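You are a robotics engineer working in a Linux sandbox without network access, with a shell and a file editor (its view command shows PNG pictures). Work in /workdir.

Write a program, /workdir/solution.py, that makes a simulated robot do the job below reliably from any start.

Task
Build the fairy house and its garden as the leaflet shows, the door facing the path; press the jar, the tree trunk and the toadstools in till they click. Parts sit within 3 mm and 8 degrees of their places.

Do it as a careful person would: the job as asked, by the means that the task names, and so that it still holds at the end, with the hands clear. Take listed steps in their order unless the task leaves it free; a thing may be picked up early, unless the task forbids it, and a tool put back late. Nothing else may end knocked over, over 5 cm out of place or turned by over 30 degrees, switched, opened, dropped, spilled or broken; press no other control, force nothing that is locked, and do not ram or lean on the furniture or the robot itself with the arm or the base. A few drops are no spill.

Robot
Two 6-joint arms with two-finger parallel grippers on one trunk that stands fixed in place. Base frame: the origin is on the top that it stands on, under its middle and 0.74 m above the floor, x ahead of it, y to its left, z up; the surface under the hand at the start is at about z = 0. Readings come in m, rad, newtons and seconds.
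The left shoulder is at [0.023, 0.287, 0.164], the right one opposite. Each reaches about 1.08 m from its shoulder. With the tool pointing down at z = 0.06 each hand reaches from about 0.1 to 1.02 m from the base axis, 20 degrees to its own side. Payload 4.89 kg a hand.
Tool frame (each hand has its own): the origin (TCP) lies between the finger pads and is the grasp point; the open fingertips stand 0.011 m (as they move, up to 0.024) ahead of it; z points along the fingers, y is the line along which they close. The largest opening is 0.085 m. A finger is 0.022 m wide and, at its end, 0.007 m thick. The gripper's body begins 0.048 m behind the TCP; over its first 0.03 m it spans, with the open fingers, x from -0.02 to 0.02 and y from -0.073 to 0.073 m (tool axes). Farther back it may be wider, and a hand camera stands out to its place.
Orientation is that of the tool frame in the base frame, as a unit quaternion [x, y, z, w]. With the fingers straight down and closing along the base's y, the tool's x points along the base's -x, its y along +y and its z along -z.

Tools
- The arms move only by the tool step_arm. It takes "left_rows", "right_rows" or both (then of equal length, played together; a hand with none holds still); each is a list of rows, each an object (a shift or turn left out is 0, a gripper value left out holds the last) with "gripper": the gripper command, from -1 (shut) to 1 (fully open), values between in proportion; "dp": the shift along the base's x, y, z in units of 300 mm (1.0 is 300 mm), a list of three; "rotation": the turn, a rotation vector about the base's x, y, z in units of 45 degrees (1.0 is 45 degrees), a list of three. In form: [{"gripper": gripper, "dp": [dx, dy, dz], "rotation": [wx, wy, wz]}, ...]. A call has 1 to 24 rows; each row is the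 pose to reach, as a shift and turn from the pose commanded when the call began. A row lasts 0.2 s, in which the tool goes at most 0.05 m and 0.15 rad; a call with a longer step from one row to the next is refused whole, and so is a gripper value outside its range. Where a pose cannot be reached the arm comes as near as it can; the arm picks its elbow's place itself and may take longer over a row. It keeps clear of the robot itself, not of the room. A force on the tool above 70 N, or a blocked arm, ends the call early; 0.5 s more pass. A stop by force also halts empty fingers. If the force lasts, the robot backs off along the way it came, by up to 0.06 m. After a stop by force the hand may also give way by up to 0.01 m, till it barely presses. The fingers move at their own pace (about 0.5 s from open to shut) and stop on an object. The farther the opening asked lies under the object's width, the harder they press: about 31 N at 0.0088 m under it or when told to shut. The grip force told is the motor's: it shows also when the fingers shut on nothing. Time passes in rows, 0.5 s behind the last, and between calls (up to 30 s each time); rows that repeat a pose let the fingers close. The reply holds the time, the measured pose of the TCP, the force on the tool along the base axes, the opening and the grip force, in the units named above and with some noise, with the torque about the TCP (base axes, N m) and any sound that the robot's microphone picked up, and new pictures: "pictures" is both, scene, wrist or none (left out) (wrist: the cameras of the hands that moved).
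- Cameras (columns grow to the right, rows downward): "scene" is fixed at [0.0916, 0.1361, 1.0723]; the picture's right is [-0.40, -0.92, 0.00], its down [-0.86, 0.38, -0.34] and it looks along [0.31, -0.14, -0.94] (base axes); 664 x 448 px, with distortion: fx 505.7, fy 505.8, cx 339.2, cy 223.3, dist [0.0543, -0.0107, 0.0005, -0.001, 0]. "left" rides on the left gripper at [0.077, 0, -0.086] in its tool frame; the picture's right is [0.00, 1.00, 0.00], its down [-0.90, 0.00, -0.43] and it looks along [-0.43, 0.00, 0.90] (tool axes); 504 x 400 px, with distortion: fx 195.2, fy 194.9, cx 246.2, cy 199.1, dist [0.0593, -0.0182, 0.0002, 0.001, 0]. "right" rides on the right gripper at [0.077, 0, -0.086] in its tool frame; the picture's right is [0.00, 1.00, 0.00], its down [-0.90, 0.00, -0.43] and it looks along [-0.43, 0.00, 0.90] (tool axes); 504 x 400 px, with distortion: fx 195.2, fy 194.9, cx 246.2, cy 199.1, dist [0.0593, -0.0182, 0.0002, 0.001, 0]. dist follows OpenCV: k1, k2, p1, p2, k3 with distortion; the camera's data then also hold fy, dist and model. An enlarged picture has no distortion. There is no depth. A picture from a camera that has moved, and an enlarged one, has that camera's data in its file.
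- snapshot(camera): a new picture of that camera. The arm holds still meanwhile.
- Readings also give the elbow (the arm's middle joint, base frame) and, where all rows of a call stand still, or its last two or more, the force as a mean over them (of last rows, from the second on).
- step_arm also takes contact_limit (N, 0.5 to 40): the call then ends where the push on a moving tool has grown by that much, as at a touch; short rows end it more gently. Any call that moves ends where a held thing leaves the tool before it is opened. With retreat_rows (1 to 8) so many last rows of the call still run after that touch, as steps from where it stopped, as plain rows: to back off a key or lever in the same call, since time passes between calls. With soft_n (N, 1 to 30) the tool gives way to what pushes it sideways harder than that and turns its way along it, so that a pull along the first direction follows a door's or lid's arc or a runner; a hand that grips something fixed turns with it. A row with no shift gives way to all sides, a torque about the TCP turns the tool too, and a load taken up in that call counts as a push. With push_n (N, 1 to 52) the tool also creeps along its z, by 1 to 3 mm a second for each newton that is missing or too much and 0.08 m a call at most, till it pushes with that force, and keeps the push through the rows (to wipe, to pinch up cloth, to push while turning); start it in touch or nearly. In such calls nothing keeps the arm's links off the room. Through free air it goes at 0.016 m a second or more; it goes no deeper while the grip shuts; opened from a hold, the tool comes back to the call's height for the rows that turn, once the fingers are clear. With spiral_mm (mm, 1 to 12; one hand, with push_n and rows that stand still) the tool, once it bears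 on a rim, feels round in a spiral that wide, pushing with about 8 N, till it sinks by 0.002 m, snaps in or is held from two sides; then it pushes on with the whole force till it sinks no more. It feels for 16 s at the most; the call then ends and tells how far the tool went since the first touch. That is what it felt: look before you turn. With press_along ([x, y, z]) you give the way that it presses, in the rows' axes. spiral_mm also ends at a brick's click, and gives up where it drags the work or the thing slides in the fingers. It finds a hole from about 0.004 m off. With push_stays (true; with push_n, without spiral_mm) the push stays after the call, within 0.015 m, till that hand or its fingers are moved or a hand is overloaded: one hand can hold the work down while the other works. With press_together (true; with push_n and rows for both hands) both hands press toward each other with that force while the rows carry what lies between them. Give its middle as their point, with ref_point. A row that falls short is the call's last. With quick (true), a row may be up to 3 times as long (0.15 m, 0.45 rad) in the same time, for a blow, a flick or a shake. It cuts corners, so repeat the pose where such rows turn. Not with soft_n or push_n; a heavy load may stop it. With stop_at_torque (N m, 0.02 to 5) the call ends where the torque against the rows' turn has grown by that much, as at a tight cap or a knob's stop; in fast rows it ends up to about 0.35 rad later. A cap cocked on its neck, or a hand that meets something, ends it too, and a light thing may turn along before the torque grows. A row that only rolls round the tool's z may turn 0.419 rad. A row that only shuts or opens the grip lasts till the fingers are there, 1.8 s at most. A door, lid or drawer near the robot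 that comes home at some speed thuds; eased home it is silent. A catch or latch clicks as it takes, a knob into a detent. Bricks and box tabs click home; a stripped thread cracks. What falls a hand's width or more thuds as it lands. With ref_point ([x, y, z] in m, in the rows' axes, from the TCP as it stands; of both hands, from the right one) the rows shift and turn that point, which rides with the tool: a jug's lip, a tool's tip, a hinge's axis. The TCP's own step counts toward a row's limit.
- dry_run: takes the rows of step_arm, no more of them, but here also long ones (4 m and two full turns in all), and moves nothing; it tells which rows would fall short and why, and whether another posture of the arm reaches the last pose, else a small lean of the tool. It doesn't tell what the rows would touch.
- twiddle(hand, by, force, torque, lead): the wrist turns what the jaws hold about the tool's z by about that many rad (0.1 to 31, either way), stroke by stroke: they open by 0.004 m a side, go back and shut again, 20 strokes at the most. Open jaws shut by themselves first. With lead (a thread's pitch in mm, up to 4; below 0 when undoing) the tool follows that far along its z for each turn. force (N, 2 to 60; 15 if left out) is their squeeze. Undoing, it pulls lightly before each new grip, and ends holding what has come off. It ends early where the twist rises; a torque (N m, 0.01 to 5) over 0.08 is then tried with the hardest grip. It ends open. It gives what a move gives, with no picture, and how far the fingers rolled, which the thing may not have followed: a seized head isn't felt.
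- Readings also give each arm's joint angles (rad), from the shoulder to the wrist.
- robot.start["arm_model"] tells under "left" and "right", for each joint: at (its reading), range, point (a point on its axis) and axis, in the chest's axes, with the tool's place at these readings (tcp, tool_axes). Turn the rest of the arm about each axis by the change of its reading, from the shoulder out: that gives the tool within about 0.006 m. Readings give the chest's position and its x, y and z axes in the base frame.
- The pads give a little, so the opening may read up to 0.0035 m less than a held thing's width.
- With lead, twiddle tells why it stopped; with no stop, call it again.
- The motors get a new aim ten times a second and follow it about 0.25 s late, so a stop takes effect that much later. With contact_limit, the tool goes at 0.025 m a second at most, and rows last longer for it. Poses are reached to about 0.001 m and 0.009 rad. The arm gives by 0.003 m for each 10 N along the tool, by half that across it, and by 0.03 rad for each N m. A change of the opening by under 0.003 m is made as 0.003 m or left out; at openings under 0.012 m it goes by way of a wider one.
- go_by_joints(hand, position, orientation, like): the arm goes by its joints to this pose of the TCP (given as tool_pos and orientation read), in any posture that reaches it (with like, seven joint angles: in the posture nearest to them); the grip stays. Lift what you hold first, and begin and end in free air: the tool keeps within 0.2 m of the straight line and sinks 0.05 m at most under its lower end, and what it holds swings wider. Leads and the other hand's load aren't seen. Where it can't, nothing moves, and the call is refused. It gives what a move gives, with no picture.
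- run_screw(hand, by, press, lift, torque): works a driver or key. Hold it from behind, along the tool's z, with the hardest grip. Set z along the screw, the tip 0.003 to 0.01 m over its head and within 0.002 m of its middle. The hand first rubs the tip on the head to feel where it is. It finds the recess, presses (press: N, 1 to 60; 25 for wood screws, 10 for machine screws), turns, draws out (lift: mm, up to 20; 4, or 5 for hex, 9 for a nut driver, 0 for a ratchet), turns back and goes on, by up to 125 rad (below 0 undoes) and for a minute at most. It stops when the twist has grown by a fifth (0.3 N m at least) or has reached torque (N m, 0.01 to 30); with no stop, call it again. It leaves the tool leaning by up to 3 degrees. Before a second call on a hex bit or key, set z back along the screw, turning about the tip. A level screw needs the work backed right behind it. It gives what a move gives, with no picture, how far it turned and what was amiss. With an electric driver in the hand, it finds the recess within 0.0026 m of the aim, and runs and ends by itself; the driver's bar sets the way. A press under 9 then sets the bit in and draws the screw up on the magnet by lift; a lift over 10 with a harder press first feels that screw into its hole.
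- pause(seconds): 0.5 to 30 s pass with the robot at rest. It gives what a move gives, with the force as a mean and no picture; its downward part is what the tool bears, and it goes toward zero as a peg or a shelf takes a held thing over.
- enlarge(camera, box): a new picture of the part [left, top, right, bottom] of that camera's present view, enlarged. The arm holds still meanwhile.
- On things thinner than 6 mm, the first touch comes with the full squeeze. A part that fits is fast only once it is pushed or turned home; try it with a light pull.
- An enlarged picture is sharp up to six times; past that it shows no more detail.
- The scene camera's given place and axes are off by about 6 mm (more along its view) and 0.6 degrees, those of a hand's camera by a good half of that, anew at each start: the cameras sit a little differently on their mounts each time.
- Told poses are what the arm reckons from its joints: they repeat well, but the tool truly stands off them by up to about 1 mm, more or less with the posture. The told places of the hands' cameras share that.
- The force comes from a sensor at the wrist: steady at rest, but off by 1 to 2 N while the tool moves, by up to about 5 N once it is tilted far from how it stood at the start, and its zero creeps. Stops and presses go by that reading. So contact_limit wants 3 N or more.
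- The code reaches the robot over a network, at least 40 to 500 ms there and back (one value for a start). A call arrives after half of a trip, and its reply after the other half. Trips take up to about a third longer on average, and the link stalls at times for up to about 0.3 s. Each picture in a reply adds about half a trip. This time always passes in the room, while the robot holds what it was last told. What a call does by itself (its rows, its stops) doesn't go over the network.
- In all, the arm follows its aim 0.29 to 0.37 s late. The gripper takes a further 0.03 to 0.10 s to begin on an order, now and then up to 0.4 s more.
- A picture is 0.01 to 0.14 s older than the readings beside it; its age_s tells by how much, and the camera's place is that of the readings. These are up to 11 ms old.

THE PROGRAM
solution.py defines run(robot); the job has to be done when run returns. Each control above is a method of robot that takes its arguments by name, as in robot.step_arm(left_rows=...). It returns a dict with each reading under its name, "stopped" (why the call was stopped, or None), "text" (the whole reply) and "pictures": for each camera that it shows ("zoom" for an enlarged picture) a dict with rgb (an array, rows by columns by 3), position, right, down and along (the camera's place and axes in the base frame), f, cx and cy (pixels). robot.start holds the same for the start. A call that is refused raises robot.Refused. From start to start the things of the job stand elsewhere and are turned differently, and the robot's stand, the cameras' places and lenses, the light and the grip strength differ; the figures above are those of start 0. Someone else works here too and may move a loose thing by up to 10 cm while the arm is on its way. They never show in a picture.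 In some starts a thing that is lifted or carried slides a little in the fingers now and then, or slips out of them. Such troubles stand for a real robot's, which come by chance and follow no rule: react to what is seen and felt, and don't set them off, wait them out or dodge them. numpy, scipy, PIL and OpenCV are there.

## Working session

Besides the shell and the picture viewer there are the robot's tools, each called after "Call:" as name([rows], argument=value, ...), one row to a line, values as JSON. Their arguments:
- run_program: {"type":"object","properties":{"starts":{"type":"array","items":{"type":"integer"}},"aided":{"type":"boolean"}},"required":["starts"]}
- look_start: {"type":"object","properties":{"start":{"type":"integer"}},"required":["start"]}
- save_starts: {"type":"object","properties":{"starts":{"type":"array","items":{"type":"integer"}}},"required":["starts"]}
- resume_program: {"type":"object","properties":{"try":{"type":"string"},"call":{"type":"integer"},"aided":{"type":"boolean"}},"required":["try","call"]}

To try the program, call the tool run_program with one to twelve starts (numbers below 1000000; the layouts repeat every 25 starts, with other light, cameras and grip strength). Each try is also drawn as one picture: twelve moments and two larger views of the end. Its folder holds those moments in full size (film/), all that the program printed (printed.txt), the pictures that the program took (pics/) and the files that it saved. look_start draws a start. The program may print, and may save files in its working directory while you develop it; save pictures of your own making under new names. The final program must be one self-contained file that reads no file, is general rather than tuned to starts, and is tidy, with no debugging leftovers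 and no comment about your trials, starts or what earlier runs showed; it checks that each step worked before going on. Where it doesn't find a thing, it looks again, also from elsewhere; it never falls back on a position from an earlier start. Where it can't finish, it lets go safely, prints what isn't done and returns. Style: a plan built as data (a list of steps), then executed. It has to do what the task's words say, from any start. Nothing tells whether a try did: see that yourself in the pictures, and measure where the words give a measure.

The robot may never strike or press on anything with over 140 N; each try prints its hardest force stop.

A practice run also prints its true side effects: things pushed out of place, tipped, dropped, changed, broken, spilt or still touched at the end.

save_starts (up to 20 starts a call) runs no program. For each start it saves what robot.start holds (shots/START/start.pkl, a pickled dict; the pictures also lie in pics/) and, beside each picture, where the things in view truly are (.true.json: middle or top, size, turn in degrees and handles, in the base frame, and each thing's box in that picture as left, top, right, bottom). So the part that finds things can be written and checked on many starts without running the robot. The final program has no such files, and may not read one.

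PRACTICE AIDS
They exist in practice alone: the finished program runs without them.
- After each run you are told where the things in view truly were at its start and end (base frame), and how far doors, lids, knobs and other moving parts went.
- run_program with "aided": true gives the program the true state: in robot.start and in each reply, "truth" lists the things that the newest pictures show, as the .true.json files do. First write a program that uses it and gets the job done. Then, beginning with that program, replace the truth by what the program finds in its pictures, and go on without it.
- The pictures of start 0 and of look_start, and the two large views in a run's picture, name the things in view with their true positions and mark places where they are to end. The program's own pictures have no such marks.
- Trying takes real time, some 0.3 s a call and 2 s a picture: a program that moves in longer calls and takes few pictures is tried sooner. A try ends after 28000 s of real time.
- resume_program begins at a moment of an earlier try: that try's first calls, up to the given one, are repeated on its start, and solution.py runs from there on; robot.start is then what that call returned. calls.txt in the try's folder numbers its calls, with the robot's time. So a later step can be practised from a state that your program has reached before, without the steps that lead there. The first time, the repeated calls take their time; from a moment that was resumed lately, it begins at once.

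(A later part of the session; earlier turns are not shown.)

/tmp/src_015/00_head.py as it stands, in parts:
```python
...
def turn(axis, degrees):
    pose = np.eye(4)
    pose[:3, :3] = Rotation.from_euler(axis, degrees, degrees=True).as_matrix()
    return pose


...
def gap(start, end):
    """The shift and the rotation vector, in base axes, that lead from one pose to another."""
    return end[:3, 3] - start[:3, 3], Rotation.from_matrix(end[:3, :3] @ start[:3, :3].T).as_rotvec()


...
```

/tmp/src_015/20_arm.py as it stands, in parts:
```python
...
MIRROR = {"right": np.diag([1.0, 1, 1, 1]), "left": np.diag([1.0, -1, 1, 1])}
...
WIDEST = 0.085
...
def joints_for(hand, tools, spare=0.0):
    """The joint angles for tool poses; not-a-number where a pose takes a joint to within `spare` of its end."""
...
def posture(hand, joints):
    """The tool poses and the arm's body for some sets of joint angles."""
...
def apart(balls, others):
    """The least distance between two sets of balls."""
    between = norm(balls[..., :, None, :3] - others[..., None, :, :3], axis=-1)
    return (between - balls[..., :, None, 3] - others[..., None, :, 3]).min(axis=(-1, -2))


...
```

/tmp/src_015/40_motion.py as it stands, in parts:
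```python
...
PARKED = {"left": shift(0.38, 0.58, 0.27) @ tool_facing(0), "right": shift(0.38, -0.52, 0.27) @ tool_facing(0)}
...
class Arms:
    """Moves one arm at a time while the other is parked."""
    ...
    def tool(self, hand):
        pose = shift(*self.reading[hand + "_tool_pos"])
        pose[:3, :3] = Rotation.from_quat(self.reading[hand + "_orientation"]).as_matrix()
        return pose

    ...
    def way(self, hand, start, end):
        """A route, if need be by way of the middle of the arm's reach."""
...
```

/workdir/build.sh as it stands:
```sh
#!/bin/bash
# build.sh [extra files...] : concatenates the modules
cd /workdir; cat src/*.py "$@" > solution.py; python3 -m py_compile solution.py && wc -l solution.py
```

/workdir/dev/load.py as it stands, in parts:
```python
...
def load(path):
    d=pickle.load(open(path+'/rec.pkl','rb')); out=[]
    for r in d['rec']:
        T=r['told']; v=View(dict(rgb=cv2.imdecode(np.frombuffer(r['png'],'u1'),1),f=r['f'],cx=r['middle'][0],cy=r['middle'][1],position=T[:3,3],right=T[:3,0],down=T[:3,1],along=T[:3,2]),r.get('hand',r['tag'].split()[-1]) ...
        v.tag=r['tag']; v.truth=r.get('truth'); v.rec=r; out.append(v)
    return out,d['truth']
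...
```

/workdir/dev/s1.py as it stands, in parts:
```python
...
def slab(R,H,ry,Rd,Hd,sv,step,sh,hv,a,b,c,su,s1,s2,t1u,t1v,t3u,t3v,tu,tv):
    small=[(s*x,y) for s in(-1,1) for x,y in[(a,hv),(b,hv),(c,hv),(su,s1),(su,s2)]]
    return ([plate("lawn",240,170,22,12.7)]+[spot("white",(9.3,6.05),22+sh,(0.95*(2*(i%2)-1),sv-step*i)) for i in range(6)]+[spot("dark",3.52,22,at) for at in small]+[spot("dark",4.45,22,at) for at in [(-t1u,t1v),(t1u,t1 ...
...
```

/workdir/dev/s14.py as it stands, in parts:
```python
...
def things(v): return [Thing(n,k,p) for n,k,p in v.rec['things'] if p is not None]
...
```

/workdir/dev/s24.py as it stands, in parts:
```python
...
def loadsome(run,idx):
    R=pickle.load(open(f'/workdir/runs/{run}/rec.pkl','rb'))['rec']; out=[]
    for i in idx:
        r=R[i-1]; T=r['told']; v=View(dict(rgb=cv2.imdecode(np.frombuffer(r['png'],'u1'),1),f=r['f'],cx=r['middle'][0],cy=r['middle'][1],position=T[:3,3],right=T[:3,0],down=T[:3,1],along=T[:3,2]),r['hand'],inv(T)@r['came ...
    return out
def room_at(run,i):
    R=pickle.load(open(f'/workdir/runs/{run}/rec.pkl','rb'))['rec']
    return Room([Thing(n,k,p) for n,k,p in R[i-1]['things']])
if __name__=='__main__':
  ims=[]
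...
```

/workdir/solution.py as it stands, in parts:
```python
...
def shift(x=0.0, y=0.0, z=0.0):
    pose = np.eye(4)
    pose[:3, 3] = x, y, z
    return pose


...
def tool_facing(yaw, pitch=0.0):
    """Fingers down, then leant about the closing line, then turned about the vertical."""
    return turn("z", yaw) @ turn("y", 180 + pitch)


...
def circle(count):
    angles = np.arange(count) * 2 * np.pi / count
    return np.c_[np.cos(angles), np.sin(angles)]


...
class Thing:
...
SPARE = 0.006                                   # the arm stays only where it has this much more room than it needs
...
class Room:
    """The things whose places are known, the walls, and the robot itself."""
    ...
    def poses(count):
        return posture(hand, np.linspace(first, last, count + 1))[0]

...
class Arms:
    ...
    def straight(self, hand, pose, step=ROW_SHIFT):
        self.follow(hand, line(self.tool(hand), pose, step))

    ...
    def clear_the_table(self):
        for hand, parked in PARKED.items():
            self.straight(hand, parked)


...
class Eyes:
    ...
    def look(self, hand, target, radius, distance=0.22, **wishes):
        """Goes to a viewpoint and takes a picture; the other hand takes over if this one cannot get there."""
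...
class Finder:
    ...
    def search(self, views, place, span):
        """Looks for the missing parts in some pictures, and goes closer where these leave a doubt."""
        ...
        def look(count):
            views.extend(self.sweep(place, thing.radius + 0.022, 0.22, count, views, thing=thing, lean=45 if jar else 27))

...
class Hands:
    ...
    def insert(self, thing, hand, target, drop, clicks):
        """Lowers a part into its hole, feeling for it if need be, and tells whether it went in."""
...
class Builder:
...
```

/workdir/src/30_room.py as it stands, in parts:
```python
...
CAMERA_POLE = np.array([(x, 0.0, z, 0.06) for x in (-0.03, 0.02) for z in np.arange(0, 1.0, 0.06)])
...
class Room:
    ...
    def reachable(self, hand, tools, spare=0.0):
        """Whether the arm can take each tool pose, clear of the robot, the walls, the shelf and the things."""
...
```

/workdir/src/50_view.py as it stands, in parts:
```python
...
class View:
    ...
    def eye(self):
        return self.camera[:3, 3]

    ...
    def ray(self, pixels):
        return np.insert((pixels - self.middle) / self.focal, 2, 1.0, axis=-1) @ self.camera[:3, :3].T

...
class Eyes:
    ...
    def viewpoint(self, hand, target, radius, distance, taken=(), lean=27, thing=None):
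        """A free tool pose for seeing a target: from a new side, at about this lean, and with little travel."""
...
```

View /workdir/dev/a.png

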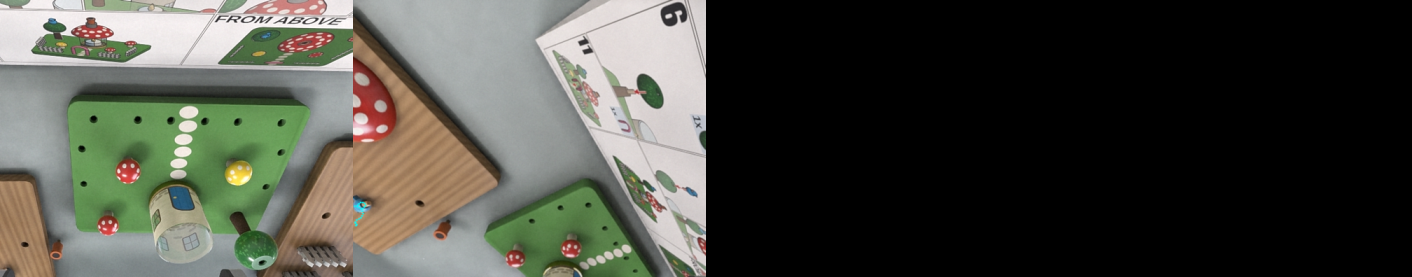

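```bash
cd /workdir/dev; cat > s25.py <<'E'
from s24 import *
run='016_start13'; room=room_at(run,130); th=room.things['bird']
V=loadsome(run,range(115,146))
for i,v in enumerate(V,115):
    r=v.ray(v.size/2); print(i,v.rec['tag'],v.hand,(v.eye-r*(v.eye[2]-.016)/r[2]).round(2)[:2],end=' | ')
room.parts and [setattr(p,'built',True) for p in room.parts[:7]]
class Rb: start={}
arms=Arms(Rb,room); arms.active='right'; arms.tool=lambda h: V[-8].tool if h=='right' else PARKED[h]; arms.opening=lambda h:WIDEST
e=Eyes(Rb,arms)
for pl in ((.32,.3),(.32,.1),(.32,.5),(.5,.3)):
  print(pl,[e.viewpoint(h,np.r_[pl,.016],.15,.32)[1] for h in PARKED])
E
python3 s25.py; cat ../runs/016_start13/printed.txt | head -20 | cut -c1-200
```

```text
115 search_everywhere  right [ 0.5 -0.1] | 116 search_everywhere  right [ 0.5 -0.1] | 117 search_everywhere  right [ 0.49 -0.09] | 118 search_everywhere  right [ 0.5 -0.3] | 119 search_everywhere  right [ 0.5 -0.3] | 120 search_everywhere  right [ 0.5 -0.3] | 121 search_everywhere  right [0.49 0.1 ] | 122 search_everywhere  right [0.49 0.1 ] | 123 search_everywhere  right [0.49 0.11] | 124 search_everywhere  left [0.5 0.3] | 125 search_everywhere  left [0.51 0.29] | 126 search_everywhere  left [0.51 0.29] | 127 search_everywhere  left [0.5 0.5] | 128 search_everywhere  left [0.51 0.5 ] | 129 search_everywhere  left [0.5 0.5] | 130 search_everywhere  right [ 0.32 -0.1 ] | 131 search_everywhere  right [ 0.32 -0.1 ] | 132 search_everywhere  right [ 0.32 -0.11] | 133 search_everywhere  right [ 0.32 -0.3 ] | 134 search_everywhere  right [ 0.32 -0.3 ] | 135 search_everywhere  right [ 0.32 -0.3 ] | 136 search_everywhere  right [0.32 0.1 ] | 137 search_everywhere  right [0.32 0.1 ] | 138 search_everywhere  right [0.32 0.1 ] | 139 check_slab  left [0.46 0.09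] | 140 check_slab  left [0.45 0.1 ] | 141 check_slab  left [0.45 0.09] | 142 look_round  left [0.41 0.01] | 143 look_round  left [0.39 0.  ] | 144 look_round  left [0.39 0.02] | 145 look_round  left [0.39 0.02] | (0.32, 0.3) [np.float64(1.6533157276986206), np.float64(1.5051846678718839)]
(0.32, 0.1) [np.float64(1.947141813458519), np.float64(1.2103042025594186)]
(0.32, 0.5) [np.float64(1.4390011959279279), np.float64(2.239649436612444)]
(0.5, 0.3) [np.float64(1.628783060290493), np.float64(1.770686156409838)]
jar: the fingers met something on their way to the jar; trying again
front red toadstool: the fingers closed to 12 mm on the front red toadstool, which is not as planned; trying again
bird: stopped in row 11 (left hand): the held thing left the tool; the commanded pose is now the measured one; trying again
bird: the bird is not to be seen; trying again
bird: the bird is not to be seen; trying again
bird: the bird is not to be seen; trying again
bird: the bird is not to be seen; trying again
bird: the bird is not to be seen; trying again
bird: the bird is not to be seen; trying again
bird: the bird is not to be seen; trying again
bird: the bird is not to be seen; trying again
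bird: the bird is not to be seen; trying again
bird: the bird is not to be seen; trying again
Stopped: the bird could not be put in its place. Not done: bird, roof, chimney pot, left side fence, left front fence, right front fence, right side fence, arch
441 pictures, t 1983.4 cpu 240
```

```bash
cd /workdir/dev; cat > s25.py <<'E'
from s24 import *
run='016_start13'; room=room_at(run,138); th=room.things['bird']
V=loadsome(run,[137,138,139])
print([ (v.rec['t'],v.rec['n']) for v in V])
class Rb: start={}
arms=Arms(Rb,room); arms.active='right'; arms.tool=lambda h: V[1].tool if h=='right' else PARKED[h]; arms.opening=lambda h:WIDEST
print(V[1].tool.round(2)); print(arms.way('right',V[1].tool,PARKED['right']) is not None, room.reachable('right',V[1].tool[None]))
E
python3 s25.py; sed -n 470,486p ../runs/016_start13/calls.txt; grep -n "look(self" -A14 /tmp/src_015/50_view.py | head -5
```

```text
[(855.9, 482), (858.2, 484), (872.9, 491)]
[[-0.87 -0.   -0.5   0.47]
 [-0.    1.   -0.    0.17]
 [ 0.5   0.   -0.87  0.19]
 [ 0.    0.    0.    1.  ]]
True [ True]
470 837.1 s enlarge
471 842.1 s step_arm
472 842.1 s enlarge
473 844.3 s step_arm
474 844.3 s enlarge
475 847.1 s step_arm
476 847.1 s enlarge
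477 850.5 s step_arm
478 850.5 s enlarge
479 853.1 s step_arm
480 853.1 s enlarge
481 855.9 s step_arm
482 855.9 s enlarge
483 858.2 s step_arm
484 858.3 s enlarge
485 863.4 s step_arm
486 865.2 s step_arm
102:    def look(self, hand, target, radius, distance=0.22, **wishes):
103-        """Goes to a viewpoint and takes a picture; the other hand takes over if this one cannot get there."""
104-        tool, cost = self.viewpoint(hand, target, radius, distance, **wishes)
105-        if cost > 9:
106-            other_tool, other_cost = self.viewpoint(OTHER[hand], target, radius, distance, **wishes)
```

```bash
cd /workdir/dev; sed -n 484,493p ../runs/016_start13/calls.txt; python3 - <<'E'
from s24 import *
run='016_start13'; room=room_at(run,138); th=room.things['bird']
V=loadsome(run,[129,138])
class Rb: start={}
arms=Arms(Rb,room); arms.active='right'; arms.tool=lambda h: V[1].tool if h=='right' else PARKED[h]; arms.opening=lambda h:WIDEST
e=Eyes(Rb,arms)
for pl in ((-.13,.2),(-.13,.4)):
    p=room.slab.centre+(*pl,0); t,c=e.viewpoint('left',p,.15,.32); print(c,t[:3,3]); legs=arms.way('left',PARKED['left'],t)
    for L in legs:
        P=[PARKED['left'],*L]; print(len(L),max(norm(gap(a,b)[0]) for a,b in zip(P,P[1:])),max(norm(gap(a,b)[1]) for a,b in zip(P,P[1:])))
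E
diff <(sed -n '/def search_everywhere/,/def examine/p' /tmp/src_015/70_find.py) <(sed -n '/def search_everywhere/,/def examine/p' ../src/70_find.py); ls ../runs/016_start13 | head -20
```

```text
484 858.3 s enlarge
485 863.4 s step_arm
486 865.2 s step_arm
487 866.2 s step_arm
488 867.6 s step_arm
489 869.6 s step_arm
490 872.9 s step_arm
491 873.0 s enlarge
492 875.7 s step_arm
493 875.8 s enlarge
1.661044747411259 [0.28760281 0.37227661 0.23846447]
6 0.03825380702889287 0.043633231299858286
1.4484291962462763 [0.35520353 0.5666815  0.24099461]
2 0.020208663784093847 0.0
calls.txt
film
film.png
log.txt
pics
printed.txt
rec.pkl
solution.py
```

```bash
cd /workdir/dev; mkdir -p /tmp/old && cp ../runs/016_start13/solution.py /tmp/old/oldsol.py; python3 - <<'E'
import sys,pickle; sys.path.insert(0,'/tmp/old')
from oldsol import *
R=pickle.load(open('../runs/016_start13/rec.pkl','rb'))['rec']; r=R[137]
room=Room([Thing(n,k,p) for n,k,p in r['things']])
print([n for n,k,p in R[138]['things'] if p is None])
class Rb: start={}
arms=Arms(Rb,room); arms.active='right'; T={'right':r['tool'],'left':PARKED['left']}; arms.tool=lambda h:T[h]; arms.opening=lambda h:WIDEST if h=='right' else 0.0
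def follow(h,poses): print('follow',h,len(poses),poses[-1][:3,3].round(3),poses[-1][:3,2].round(2)); T[h]=poses[-1]
arms.follow=follow; arms.grip=lambda h,o:print('grip')
e=Eyes(Rb,arms); e.shoot=lambda *a:print('shoot')
for pl in ((-.13,.2),(-.13,.4)):
    try: e.look('left',room.slab.centre+(*pl,0),.15,.32,taken=[])
    except Setback as x: print(x)
E
sed -n '/def shoot/,/def viewpoint/p' /tmp/old/oldsol.py | head -12; sed -n 445,456p ../runs/016_start13/calls.txt
```

```text
['bird']
follow right 18 [ 0.38 -0.52  0.27] [ 0. -0. -1.]
follow left 6 [0.288 0.372 0.238] [ 0.26  0.   -0.97]
grip
shoot
follow left 2 [0.288 0.427 0.238] [ 0.26  0.   -0.97]
grip
shoot
    def shoot(self, hand, target, radius):
        """An enlarged picture of the ball round a target, from where the hand is."""
        lens, tool = self.robot.start["pictures"][hand], self.arms.tool(hand)
        local = moved(inv(tool @ CAMERA), target)[0]
        half = np.clip(lens["f"] * radius / local[2], PICTURE[1] / 12, PICTURE[1] / 2) * PICTURE / PICTURE[1]
        middle = np.clip(local[:2] / local[2] * lens["f"] + (lens["cx"], lens["cy"]), half, PICTURE - half)
        box = [int(round(edge)) for edge in (*(middle - half), *(middle + half))]
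        picture = self.robot.enlarge(camera=hand, box=box)["pictures"]["zoom"]
        return View(picture, hand, self.mounts[hand], tool, self.arms.opening(hand))

    def viewpoint(self, hand, target, radius, distance, taken=(), lean=27, thing=None):
445 797.5 s enlarge
446 800.1 s step_arm
447 800.2 s enlarge
448 802.9 s step_arm
449 803.0 s enlarge
450 805.5 s step_arm
451 805.6 s enlarge
452 809.6 s step_arm
453 812.9 s step_arm
454 815.5 s step_arm
455 815.6 s enlarge
456 818.4 s step_arm
```

```bash
cd /workdir; cat > dev/probe2.py <<'E'

def run(robot):
    b=Builder(robot); a=b.arms; a.clear_the_table()
    for p in ((.288,.372,.238),(.288,.427,.238),(.26,.33,.238)):
        T=shift(*p)@tool_facing(0,-15); print('z',T[:3,2].round(2),b.room.reachable('left',T[None],SPARE),joints_for('left',T[None]).round(2))
        try: a.straight('left',T)
        except Setback as e: print(e)
        print(a.reading['text'][:700])
E
./build.sh dev/probe2.py; python3 - <<'E'
import pickle,sys; sys.path.insert(0,'/workdir')
from solution import *
R=pickle.load(open('/workdir/runs/016_start13/rec.pkl','rb'))['rec']
for i in (105,106,123,124,129,139): print(i,R[i-1]['hand'],R[i-1]['tool'][:3].round(2).tolist(),joints_for(R[i-1]['hand'],R[i-1]['tool'][None]).round(2))
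E
sed -n 1,58p src/20_arm.py
```

```text
1874 solution.py
105 left [[0.36, 0.92, -0.17, 0.29], [0.87, -0.4, -0.28, 0.31], [-0.33, -0.05, -0.94, 0.08]] [[-0.35 -0.48  2.59  1.84  1.36 -2.35]]
106 left [[-0.48, 0.87, 0.13, 0.5], [0.84, 0.5, -0.22, 0.16], [-0.25, 0.0, -0.97, 0.26]] [[ 0.17 -0.1   1.95  2.03  1.38 -0.86]]
123 right [[0.97, -0.0, -0.26, 0.53], [0.0, -1.0, 0.0, 0.17], [-0.26, -0.0, -0.97, 0.24]] [[ 0.67  0.76  0.75  1.31  1.41 -2.49]]
124 left [[-0.48, 0.87, 0.13, 0.42], [0.84, 0.5, -0.22, 0.29], [-0.26, 0.0, -0.97, 0.24]] [[-0.18 -0.42  2.22  1.89  1.33 -1.21]]
129 left [[-0.48, 0.87, 0.13, 0.42], [0.84, 0.5, -0.22, 0.49], [-0.26, 0.0, -0.97, 0.24]] [[-0.75 -0.38  2.16  1.72  1.32 -1.8 ]]
139 left [[-0.48, 0.87, 0.13, 0.49], [0.84, 0.5, -0.23, 0.16], [-0.26, -0.0, -0.97, 0.26]] [[ 0.17 -0.1   1.96  2.03  1.37 -0.86]]
# ---------------------------------------------------------------- arms and grippers

SHOULDER = np.array([0.06, -0.42, 0.164])      # of the right arm; the left arm is its mirror image
UPPER_ARM, FOREARM, WRIST_SIDE, WRIST_STEP, WRIST_TO_TCP = 0.425, 0.392, 0.134, 0.1, 0.242
JOINT_RANGES = np.array([(-2.05, 2.05), (-1.55, 1.9), (0.3, 2.84), (-1.1, 4.7), (0.3, 2.84), (-3.0, 3.0)])
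MIRROR = {"right": np.diag([1.0, 1, 1, 1]), "left": np.diag([1.0, -1, 1, 1])}
OTHER = {"right": "left", "left": "right"}
WIDEST = 0.085
CAMERA = shift(0.077, 0, -0.0855) @ turn("y", -25.65) @ turn("z", 90)

# Balls (x, y, z, radius) round the parts of an arm; the heel is the forearm's end beyond the first wrist joint.
Body = namedtuple("Body", "root elbow links heel hand")


def arm_plane(swing):
    """The forward and the sideways direction of the plane in which the arm bends."""
    cos, sin = np.cos(swing), np.sin(swing)
    return np.stack([cos, sin, 0 * cos], -1), np.stack([-sin, cos, 0 * cos], -1)


def joints_for(hand, tools, spare=0.0):
    """The joint angles for tool poses; not-a-number where a pose takes a joint to within `spare` of its end."""
    tools = MIRROR[hand] @ tools @ MIRROR[hand]
    x, z = tools[..., :3, 0], tools[..., :3, 2]
    wrist = tools[..., :3, 3] - WRIST_TO_TCP * z - SHOULDER
    with np.errstate(invalid="ignore"):
        out = norm(wrist[..., :2], axis=-1)
        swing = np.arctan2(wrist[..., 1], wrist[..., 0]) - np.arcsin(WRIST_SIDE / np.where(out > 0.16, out, np.nan))
        ahead, side = arm_plane(swing)
        lean = np.arctan2(-np.sum(z * ahead, -1), -z[..., 2])
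        step = np.cos(lean)[..., None] * ahead - np.sin(lean)[..., None] * UP
        reach = wrist - WRIST_STEP * step
        far, high = np.sum(reach * ahead, -1), reach[..., 2]
        elbow = np.arccos((far ** 2 + high ** 2 - UPPER_ARM ** 2 - FOREARM ** 2) / (2 * UPPER_ARM * FOREARM))
        lift = np.arctan2(far, high) - np.arctan2(FOREARM * np.sin(elbow), UPPER_ARM + FOREARM * np.cos(elbow))
        roll = np.arctan2(np.sum(x * np.cross(step, z), -1), -np.sum(x * step, -1))
        joints = np.stack([swing, lift, elbow, lift + elbow - lean, np.arccos(np.sum(z * side, -1)), roll], -1)
    within = ((joints >= JOINT_RANGES[:, 0] + spare) & (joints <= JOINT_RANGES[:, 1] - spare)).all(axis=-1)
    return np.where(within[..., None], joints, np.nan)


def posture(hand, joints):
    """The tool poses and the arm's body for some sets of joint angles."""
    swing, lift, elbow, bend, sway, roll = joints.T[..., None]
    ahead, side = arm_plane(swing[:, 0])
    upper = np.sin(lift) * ahead + np.cos(lift) * UP
    fore = np.sin(lift + elbow) * ahead + np.cos(lift + elbow) * UP
    lean = lift + elbow - bend
    step = np.cos(lean) * ahead - np.sin(lean) * UP
    z = np.cos(sway) * side - np.sin(sway) * (np.cos(lean) * UP + np.sin(lean) * ahead)
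    x = np.sin(roll) * np.cross(step, z) - np.cos(roll) * step
    y = np.cross(z, x)
    base = SHOULDER + 0 * z
    knee = base + UPPER_ARM * upper + FOREARM * fore
    wrist = knee + WRIST_SIDE * side + WRIST_STEP * step
    tcp = wrist + WRIST_TO_TCP * z
    tools = np.tile(np.eye(4), (len(z), 1, 1))
    tools[:, :3] = np.stack([x, y, z, tcp], -1)
```

Call:
run_program(starts=[13], aided=true)

```text
start 13: the program ran to its end; ended at 10 s after 5 calls; force stops 0; side effects: none; picture: runs/020_start13/film.png
truly, at the start (base frame, m): garden slab middle [0.448, 0.099, 0.016], turned 89.0 degrees; small electric candle middle [0.237, 0.274, 0.037], turned 94.0 degrees; spotted roof middle [0.384, 0.414, 0.043], turned 91.0 degrees; chimney pot middle [0.329, 0.252, 0.015], turned -14.0 degrees; tree crown middle [0.272, 0.424, 0.037], turned 91.0 degrees; little bird middle [0.286, 0.485, 0.008], turned -146.0 degrees; picket fence middle [0.275, -0.118, 0.029], turned -90.0 degrees; picket fence middle [0.275, -0.212, 0.029], turned -90.0 degrees; picket fence middle [0.33, -0.118, 0.029], turned -90.0 degrees; picket fence middle [0.33, -0.212, 0.029], turned -90.0 degrees; garden arch middle [0.45, -0.165, 0.042], turned -90.0 degrees; cottage jar middle [0.434, 0.317, 0.047], turned 0.0 degrees; tree trunk middle [0.338, 0.296, 0.043], turned 91.0 degrees; toadstool middle [0.437, -0.052, 0.01], turned 12.0 degrees; toadstool middle [0.364, -0.326, 0.01], turned -38.0 degrees; toadstool middle [0.39, -0.227, 0.028], turned 90.0 degrees
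truly, at the end (base frame, m): garden slab middle [0.448, 0.099, 0.016], turned 89.0 degrees; small electric candle middle [0.237, 0.274, 0.037], turned 94.0 degrees; spotted roof middle [0.384, 0.414, 0.043], turned 91.0 degrees; chimney pot middle [0.329, 0.252, 0.015], turned -14.0 degrees; tree crown middle [0.272, 0.424, 0.037], turned 91.0 degrees; little bird middle [0.286, 0.485, 0.008], turned -146.0 degrees; picket fence middle [0.275, -0.118, 0.029], turned -90.0 degrees; picket fence middle [0.275, -0.212, 0.029], turned -90.0 degrees; picket fence middle [0.33, -0.118, 0.029], turned -90.0 degrees; picket fence middle [0.33, -0.212, 0.029], turned -90.0 degrees; garden arch middle [0.45, -0.165, 0.042], turned -90.0 degrees; cottage jar middle [0.434, 0.317, 0.047], turned 0.0 degrees; tree trunk middle [0.338, 0.296, 0.043], turned 91.0 degrees; toadstool middle [0.437, -0.052, 0.01], turned 12.0 degrees; toadstool middle [0.364, -0.326, 0.01], turned -38.0 degrees; toadstool middle [0.39, -0.227, 0.028], turned 90.0 degrees
z [ 0.26  0.   -0.97] [ True] [[-0.61 -1.07  2.43  1.58  1.42 -0.59]]
the arm fell short of its aim
t: 8.0
left_tool_pos: [0.3111, 0.4253, 0.2464]
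left_orientation: [-0.002, 0.995, 0.0, 0.098]
left_force: [-0.5, 0.1, 0.8]
left_ft_torque: [-0.03, -0.03, 0.02]
left_width: 0.0851
left_gripper_force: 0.1
left_joint angles: [-0.742, -0.906, 0.0, 2.367, 1.606, 1.438, -0.73]
left_elbow: [-0.182, 0.1889, 0.426]
left hand out of reach, approached as far as the arm can: row 5 (row 5: the arm would meet the robot's body; short by 0.02 m and 0.017 rad)
right_tool_pos: [0.3796, -0.5198, 0.2701]
right_orientation: [0.0, 1.0, 0.0, 0.0]
right_force: [-0.8, 0.8, 0.3]
right_ft_torque: [-0.1, -0.12, 0.0]
right_width: 0.0851
right_gripper_force: 0.1
right_joint angles: [-0.714, -0.447, 0.0, 2.108, 1.66, 1.571
z [ 0.26  0.   -0.97] [False] [[-0.99 -1.11  2.41  1.45  1.35 -0.97]]
the arm fell short of its aim
t: 8.9
left_tool_pos: [0.3113, 0.4255, 0.2463]
left_orientation: [-0.002, 0.995, -0.001, 0.098]
left_force: [-0.3, 0.4, 0.4]
left_ft_torque: [-0.06, -0.01, 0.01]
left_width: 0.0851
left_gripper_force: 0.0
left_joint angles: [-0.744, -0.906, 0.0, 2.367, 1.604, 1.438, -0.731]
left_elbow: [-0.181, 0.188, 0.4269]
left hand out of reach, approached as far as the arm can: row 1 (row 1: the arm would meet the robot's body; short by 0.025 m and 0.07 rad)
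right_tool_pos: [0.3796, -0.5198, 0.2701]
right_orientation: [0.0, 1.0, 0.0, 0.0]
right_force: [-0.6, 0.7, 0.3]
right_ft_torque: [-0.1, -0.07, 0.0]
right_width: 0.0851
right_gripper_force: 0.1
right_joint angles: [-0.714, -0.447, 0.0, 2.108, 1.662, 
z [ 0.26  0.   -0.97] [ True] [[-0.37 -1.12  2.44  1.57  1.48 -0.36]]
the arm fell short of its aim
t: 9.9
left_tool_pos: [0.3105, 0.4244, 0.2463]
left_orientation: [-0.002, 0.995, -0.001, 0.098]
left_force: [-0.4, 0.4, 0.5]
left_ft_torque: [-0.06, -0.03, 0.03]
left_width: 0.0851
left_gripper_force: 0.0
left_joint angles: [-0.74, -0.908, 0.0, 2.367, 1.602, 1.438, -0.728]
left_elbow: [-0.1827, 0.1889, 0.4258]
left hand out of reach, approached as far as the arm can: row 1 (row 1: the arm would meet the robot's body; short by 0.035 m and 0.017 rad)
right_tool_pos: [0.3796, -0.5198, 0.2701]
right_orientation: [0.0, 1.0, 0.0, 0.0]
right_force: [-0.7, 0.8, 0.1]
right_ft_torque: [-0.11, -0.1, 0.01]
right_width: 0.0851
right_gripper_force: 0.0
right_joint angles: [-0.714, -0.447, 0.0, 2.108, 1.66
```

```bash
cd /workdir; cat > dev/probe2.py <<'E'

import pickle
def run(robot):
    b=Builder(robot); a=b.arms; a.clear_the_table(); room=b.room; rng=np.random.default_rng(int(robot.start['right_tool_pos'][0]*1e4)); out=[]
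    room.leaflet.pose=shift(0.9,0,-1)
    while len(out)<700:
        hand=['left','right'][len(out)%2]
        p=rng.uniform((.1,-.62,.01),(.45 if len(out)%3 else .6,.0 if len(out)%3 else .3,.33))
        T=shift(*p)@turn('z',float(rng.uniform(0,360)))@turn('y',float(92*rng.random()**1.7))@tool_facing(float(rng.uniform(0,360)))
        T=MIRROR[hand]@T@MIRROR[hand]
        if not room.reachable(hand,T[None])[0]: continue
        j0,j1=joints_for(hand,np.array([a.tool(hand),T]))
        if len(out)%3 and j1[1]>-0.5: continue
        J=np.linspace(j0,j1,25)[1:]; P=posture(hand,J)[0]
        if not room.reachable(hand,P).all(): continue
        rows=[{"dp": list(o/0.3), "rotation": list(s/(np.pi/4))} for o,s in (gap(a.tool(hand),q) for q in P)]
        try: text=robot.dry_run(**{hand+'_rows':rows})['text']
        except robot.Refused as e: text='REFUSED '+str(e)
        out.append((hand,J,text))
    pickle.dump(out,open('dry.pkl','wb'))
E
./build.sh dev/probe2.py
```

```text
1886 solution.py
```

Call:
run_program(starts=[13,2], aided=true)

```text
start 13: the program ran to its end; ended at 70 s after 702 calls; force stops 0; side effects: none; picture: runs/021_start13/film.png
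truly, at the start (base frame, m): garden slab middle [0.448, 0.099, 0.016], turned 89.0 degrees; small electric candle middle [0.237, 0.274, 0.037], turned 94.0 degrees; spotted roof middle [0.384, 0.414, 0.043], turned 91.0 degrees; chimney pot middle [0.329, 0.252, 0.015], turned -14.0 degrees; tree crown middle [0.272, 0.424, 0.037], turned 91.0 degrees; little bird middle [0.286, 0.485, 0.008], turned -146.0 degrees; picket fence middle [0.275, -0.118, 0.029], turned -90.0 degrees; picket fence middle [0.275, -0.212, 0.029], turned -90.0 degrees; picket fence middle [0.33, -0.118, 0.029], turned -90.0 degrees; picket fence middle [0.33, -0.212, 0.029], turned -90.0 degrees; garden arch middle [0.45, -0.165, 0.042], turned -90.0 degrees; cottage jar middle [0.434, 0.317, 0.047], turned 0.0 degrees; tree trunk middle [0.338, 0.296, 0.043], turned 91.0 degrees; toadstool middle [0.437, -0.052, 0.01], turned 12.0 degrees; toadstool middle [0.364, -0.326, 0.01], turned -38.0 degrees; toadstool middle [0.39, -0.227, 0.028], turned 90.0 degrees
truly, at the end (base frame, m): garden slab middle [0.448, 0.099, 0.016], turned 89.0 degrees; small electric candle middle [0.237, 0.274, 0.037], turned 94.0 degrees; spotted roof middle [0.384, 0.414, 0.043], turned 91.0 degrees; chimney pot middle [0.329, 0.252, 0.015], turned -14.0 degrees; tree crown middle [0.272, 0.424, 0.037], turned 91.0 degrees; little bird middle [0.286, 0.485, 0.008], turned -146.0 degrees; picket fence middle [0.275, -0.118, 0.029], turned -90.0 degrees; picket fence middle [0.275, -0.212, 0.029], turned -90.0 degrees; picket fence middle [0.33, -0.118, 0.029], turned -90.0 degrees; picket fence middle [0.33, -0.212, 0.029], turned -90.0 degrees; garden arch middle [0.45, -0.165, 0.042], turned -90.0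 degrees; cottage jar middle [0.434, 0.317, 0.047], turned 0.0 degrees; tree trunk middle [0.338, 0.296, 0.043], turned 91.0 degrees; toadstool middle [0.437, -0.052, 0.01], turned 12.0 degrees; toadstool middle [0.364, -0.326, 0.01], turned -38.0 degrees; toadstool middle [0.39, -0.227, 0.028], turned 90.0 degrees

start 2: the program ran to its end; ended at 98 s after 702 calls; force stops 0; side effects: none; picture: runs/021_start2/film.png
truly, at the start (base frame, m): garden slab middle [0.345, 0.0, 0.016], turned -90.0 degrees; small electric candle middle [0.266, 0.201, 0.037], turned 90.0 degrees; spotted roof middle [0.377, 0.312, 0.043], turned 90.0 degrees; chimney pot middle [0.22, 0.26, 0.022], turned 90.0 degrees; tree crown middle [0.265, 0.323, 0.037], turned 90.0 degrees; little bird middle [0.184, 0.451, 0.008], turned -130.0 degrees; picket fence middle [0.225, -0.218, 0.029], turned -90.0 degrees; picket fence middle [0.225, -0.312, 0.029], turned -90.0 degrees; picket fence middle [0.28, -0.218, 0.029], turned -90.0 degrees; picket fence middle [0.28, -0.312, 0.029], turned -90.0 degrees; garden arch middle [0.4, -0.265, 0.042], turned -90.0 degrees; cottage jar middle [0.458, 0.117, 0.039], turned -76.0 degrees; tree trunk middle [0.33, 0.195, 0.043], turned 90.0 degrees; toadstool middle [0.34, -0.203, 0.028], turned 90.0 degrees; toadstool middle [0.4, -0.144, 0.01], turned 132.0 degrees; toadstool middle [0.323, -0.405, 0.01], turned -144.0 degrees
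truly, at the end (base frame, m): garden slab middle [0.345, 0.0, 0.016], turned -90.0 degrees; small electric candle middle [0.266, 0.201, 0.037], turned 90.0 degrees; spotted roof middle [0.377, 0.312, 0.043], turned 90.0 degrees; chimney pot middle [0.22, 0.26, 0.022], turned 90.0 degrees; tree crown middle [0.265, 0.323, 0.037], turned 90.0 degrees; picket fence middle [0.225, -0.218, 0.029], turned -90.0 degrees; picket fence middle [0.225, -0.312, 0.029], turned -90.0 degrees; picket fence middle [0.28, -0.218, 0.029], turned -90.0 degrees; picket fence middle [0.28, -0.312, 0.029], turned -90.0 degrees; garden arch middle [0.4, -0.265, 0.042], turned -90.0 degrees; cottage jar middle [0.458, 0.117, 0.039], turned -76.0 degrees; tree trunk middle [0.33, 0.195, 0.043], turned 90.0 degrees; toadstool middle [0.34, -0.203, 0.028], turned 90.0 degrees; toadstool middle [0.4, -0.144, 0.01], turned 132.0 degrees; toadstool middle [0.323, -0.405, 0.01], turned -144.0 degrees; yellow t-shirt middle [0.533, 0.57, 0.032], its own corners (two of the hem, then the upper outer ends) [[0.454, 0.565, 0.001], [0.526, 0.573, 0.001], [0.582, 0.471, 0.001], [0.478, 0.647, 0.001]], the middle of its top edge [0.617, 0.546, 0.005], 21% lying open
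```

```bash
cd /workdir/dev; cat > s26.py <<'E'
import sys,pickle,re,collections; sys.path.insert(0,'/workdir')
from solution import *
D=[x for r in sys.argv[1:] for x in pickle.load(open(f'../runs/{r}/dry.pkl','rb'))]
good=[];bad=[]
for h,J,t in D:
    m=re.search(r'row (\d+): ([^;)]*)',t)
    if m: k=int(m[1])-1; bad.append((h,J[k],m[2])); good+=[(h,j) for j in J[:k]]
    else: good+=[(h,j) for j in J]
if __name__=='__main__':
    print(collections.Counter(re.sub(r'[-\d.]+','#',t)[:130] for h,J,t in D).most_common(8))
    print(collections.Counter((h,w) for h,j,w in bad))
    im=np.full((600,900,3),255,'u1')
    for h,j in good: cv2.circle(im,(int(450+200*j[0]),int(200-250*j[1])),1,(180,180,180),-1)
    for h,j,w in bad: cv2.circle(im,(int(450+200*j[0]),int(200-250*j[1])),3,(0,0,255) if 'body' in w else (255,0,0) if 'other' in w else (0,160,0),-1 if h=='left' else 1)
    cv2.imwrite('a.png',im)
E
python3 s26.py 021_start13 021_start2
```

```text
[('every row is in reach', 1295), ('right hand would fall short: row # (row #: joint # at its end (# is at the shoulder); short by # m and # rad; another posture of t', 11), ('right hand would fall short: row #, #, #, # (row #: joint # at its end (# is at the shoulder); short by # m and # rad; another pos', 10), ('left hand would fall short: row #, #, #, # (row #: joint # at its end (# is at the shoulder); short by # m and # rad; another post', 10), ('right hand would fall short: row #, # (row #: joint # at its end (# is at the shoulder); short by # m and # rad; another posture o', 9), ('left hand would fall short: row # (row #: joint # at its end (# is at the shoulder); short by # m and # rad; another posture of th', 6), ('left hand would fall short: row #, #, # (row #: joint # at its end (# is at the shoulder); short by # m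 and # rad; another posture', 6), ("left hand would fall short: row # (row #: the arm would meet the robot's body; short by # m and # rad; another posture of the arm ", 5)]
Counter({('right', 'joint 6 at its end (1 is at the shoulder'): 38, ('left', 'joint 6 at its end (1 is at the shoulder'): 33, ('right', "the arm would meet the robot's body"): 18, ('left', "the arm would meet the robot's body"): 16})
```

View /workdir/dev/a.png

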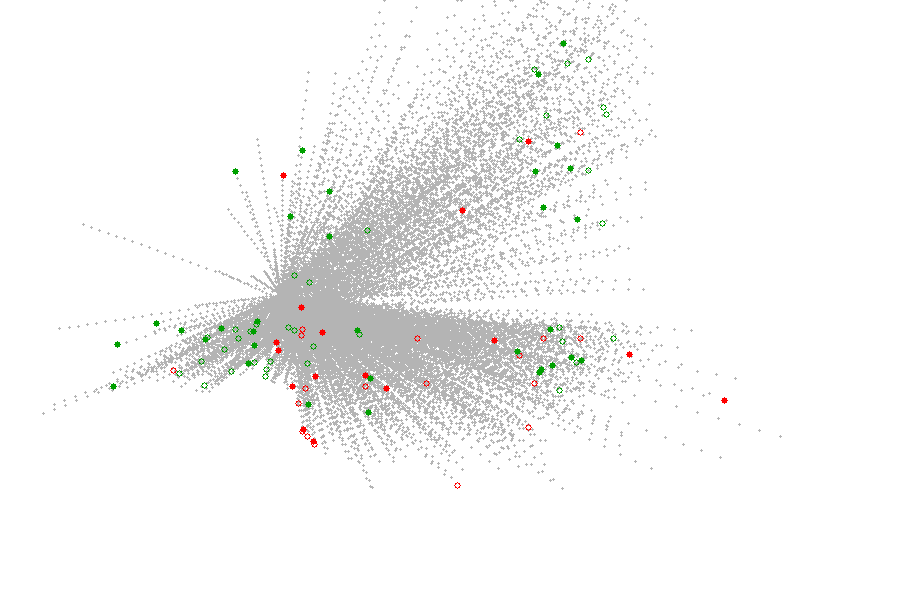

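```bash
cd /workdir/dev; cat > s27.py <<'E'
from s26 import *
print('roll',sorted(round(abs(j[5]),2) for h,j,w in bad if 'joint' in w)[::4])
print('good roll max',max(abs(j[5]) for h,j in good))
def dist(h,j):
    T,b=posture(h,j[None]); 
    return T[0],[apart(x,y)[0] for x,y in((b.links,b.root),(b.hand,b.root),(np.hstack(b[1:]),CAMERA_POLE),(b.root,CAMERA_POLE),(b.hand[:,-1:],b.links[:,:6]),(b.hand[:,-1:],b.links[:,6:11]),(b.hand[:,:-1],b.links[:,:6]))]
for h,j,w in sorted((b for b in bad if 'body' in b[2]),key=lambda b:b[1][4]):
    T,d=dist(h,j); print(h[0],j.round(2),T[:3,3].round(2),(np.array(d)*1000).round().astype(int))
E
python3 s27.py 021_start13 021_start2
```

```text
roll [np.float64(1.52), np.float64(1.83), np.float64(1.96), np.float64(2.09), np.float64(2.18), np.float64(2.23), np.float64(2.32), np.float64(2.37), np.float64(2.4), np.float64(2.46), np.float64(2.5), np.float64(2.59), np.float64(2.61), np.float64(2.69), np.float64(2.72), np.float64(2.75), np.float64(2.79), np.float64(2.85)]
good roll max 2.998930784386685
r [-0.74 -0.52  2.39  0.94  0.48  1.87] [ 0.39 -0.25  0.27] [ 85 138 182  68 269 149 197]
r [ 0.04 -1.14  2.77  1.9   0.74  1.  ] [ 0.19 -0.1   0.19] [ 36  50  79 145 241 114 196]
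r [-0.76 -0.81  2.4   1.3   1.07  2.33] [ 0.32 -0.32  0.22] [ 85  86 143   7 263 162 174]
r [-1.38 -0.68  2.2   0.55  1.13  1.66] [ 0.29 -0.37  0.31] [ 98  54  53  72 239 140 156]
r [-0.71 -0.95  2.49  1.82  1.22  1.46] [ 0.36 -0.39  0.23] [ 77  99 154  11 244 132 172]
r [-0.42 -0.74  2.05  0.77  1.32  2.74] [ 0.19 -0.27  0.33] [107  81 210  99 235 168 146]
r [-0.74 -0.54  2.74  1.81  1.39  2.49] [ 0.25 -0.36  0.04] [ 49  38 176  62 252 164 160]
l [-0.68 -0.97  2.31  1.43  1.4   1.67] [0.29 0.38 0.26] [ 91  65 165  23 236 139 154]
l [-0.42 -0.7   2.21  1.08  1.47  2.83] [0.22 0.32 0.25] [ 98  64 242  99 230 168 142]
l [-0.74 -0.43  2.78  2.43  1.5   2.41] [0.32 0.46 0.04] [ 35 107 199  89 248 162 157]
l [-0.67 -0.71  2.04  0.96  1.54  2.56] [0.23 0.38 0.32] [108 112 174  36 227 165 133]
r [-0.12 -0.74  2.78  2.1   1.56 -1.46] [ 0.25 -0.31  0.07] [ 35  45 213 150 143 110 151]
r [-0.16 -0.55  2.78  2.22  1.57  1.38] [ 0.27 -0.32  0.04] [ 34  62 230 152 224 126 151]
r [-0.68 -0.98  2.22  1.26  1.57  0.83] [ 0.24 -0.39  0.29] [ 97  77 167  26 183 104 138]
l [-0.73 -0.92  2.27  1.36  1.58  0.14] [0.26 0.42 0.27] [ 94  98 147   4 141  86 139]
r [ 0.39 -0.91  2.68  1.8   1.63 -2.8 ] [ 0.16 -0.25  0.11] [ 64  55 153 155 207 164 143]
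r [-0.74 -0.93  2.22  1.03  1.7   0.1 ] [ 0.18 -0.39  0.27] [ 97  48 146   3 118  85 123]
l [-0.83  0.1   2.13  1.09  1.72  2.51] [0.25 0.48 0.16] [103  84 351 231 219 163 123]
l [-0.79 -0.75  2.15  1.02  1.75  2.44] [0.2  0.43 0.28] [101  66 139   9 215 161 118]
l [-0.86 -0.6   2.16  1.01  1.82  2.39] [0.19 0.46 0.27] [101  65 144  41 209 160 112]
l [ 0.9  -0.62  2.78  2.59  1.83 -1.27] [0.17 0.17 0.12] [ 34 114 103 204 110  81 132]
l [-0.64 -0.53  2.49  1.55  1.83  2.6 ] [0.22 0.45 0.13] [ 78  50 199  72 218 164 123]
r [-0.72 -0.76  2.43  1.47  1.85  2.46] [ 0.22 -0.47  0.18] [ 82  44 157  20 217 161 120]
l [-0.32 -0.75  2.78  2.08  2.18  1.04] [0.22 0.48 0.11] [ 34  42 235 124 156 108  99]
l [-0.87 -0.57  2.19  1.39  2.2   2.43] [0.19 0.59 0.29] [ 99 125 148  47 189 156  91]
r [ 0.35 -0.62  2.31  1.45  2.32 -2.83] [ 0.25 -0.38  0.27] [ 91 134 176 152 158 134  82]
r [ 0.47 -0.55  2.2   0.78  2.32 -2.37] [ 0.16 -0.4   0.3 ] [ 98  52 160 160 118 108  52]
l [0.39 0.23 2.14 2.47 2.56 0.83] [0.53 0.3  0.17] [102 344 258 155 106  75  59]
r [0.65 0.27 2.07 2.09 2.59 1.29] [ 0.47 -0.2   0.15] [107 343 178 137 129  99  58]
l [ 0.22 -0.56  2.64  1.94  2.59  1.14] [0.27 0.45 0.19] [ 67  79 190 147 116  90  53]
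r [ 0.65 -0.55  2.47  1.67  2.6   0.88] [ 0.27 -0.35  0.25] [ 79  96 109 175  92  75  49]
l [ 0.06 -0.04  2.28  0.96  2.64 -2.28] [0.27 0.49 0.22] [ 93 126 316 145 112  89  34]
r [ 0.42 -0.73  2.49  1.39  2.65 -2.07] [ 0.23 -0.43  0.26] [ 77 106 156 157 104  75  39]
l [ 1.37 -0.8   2.63  1.68  2.68 -1.69] [0.17 0.28 0.24] [ 68  70 115 274  77  47  46]
```

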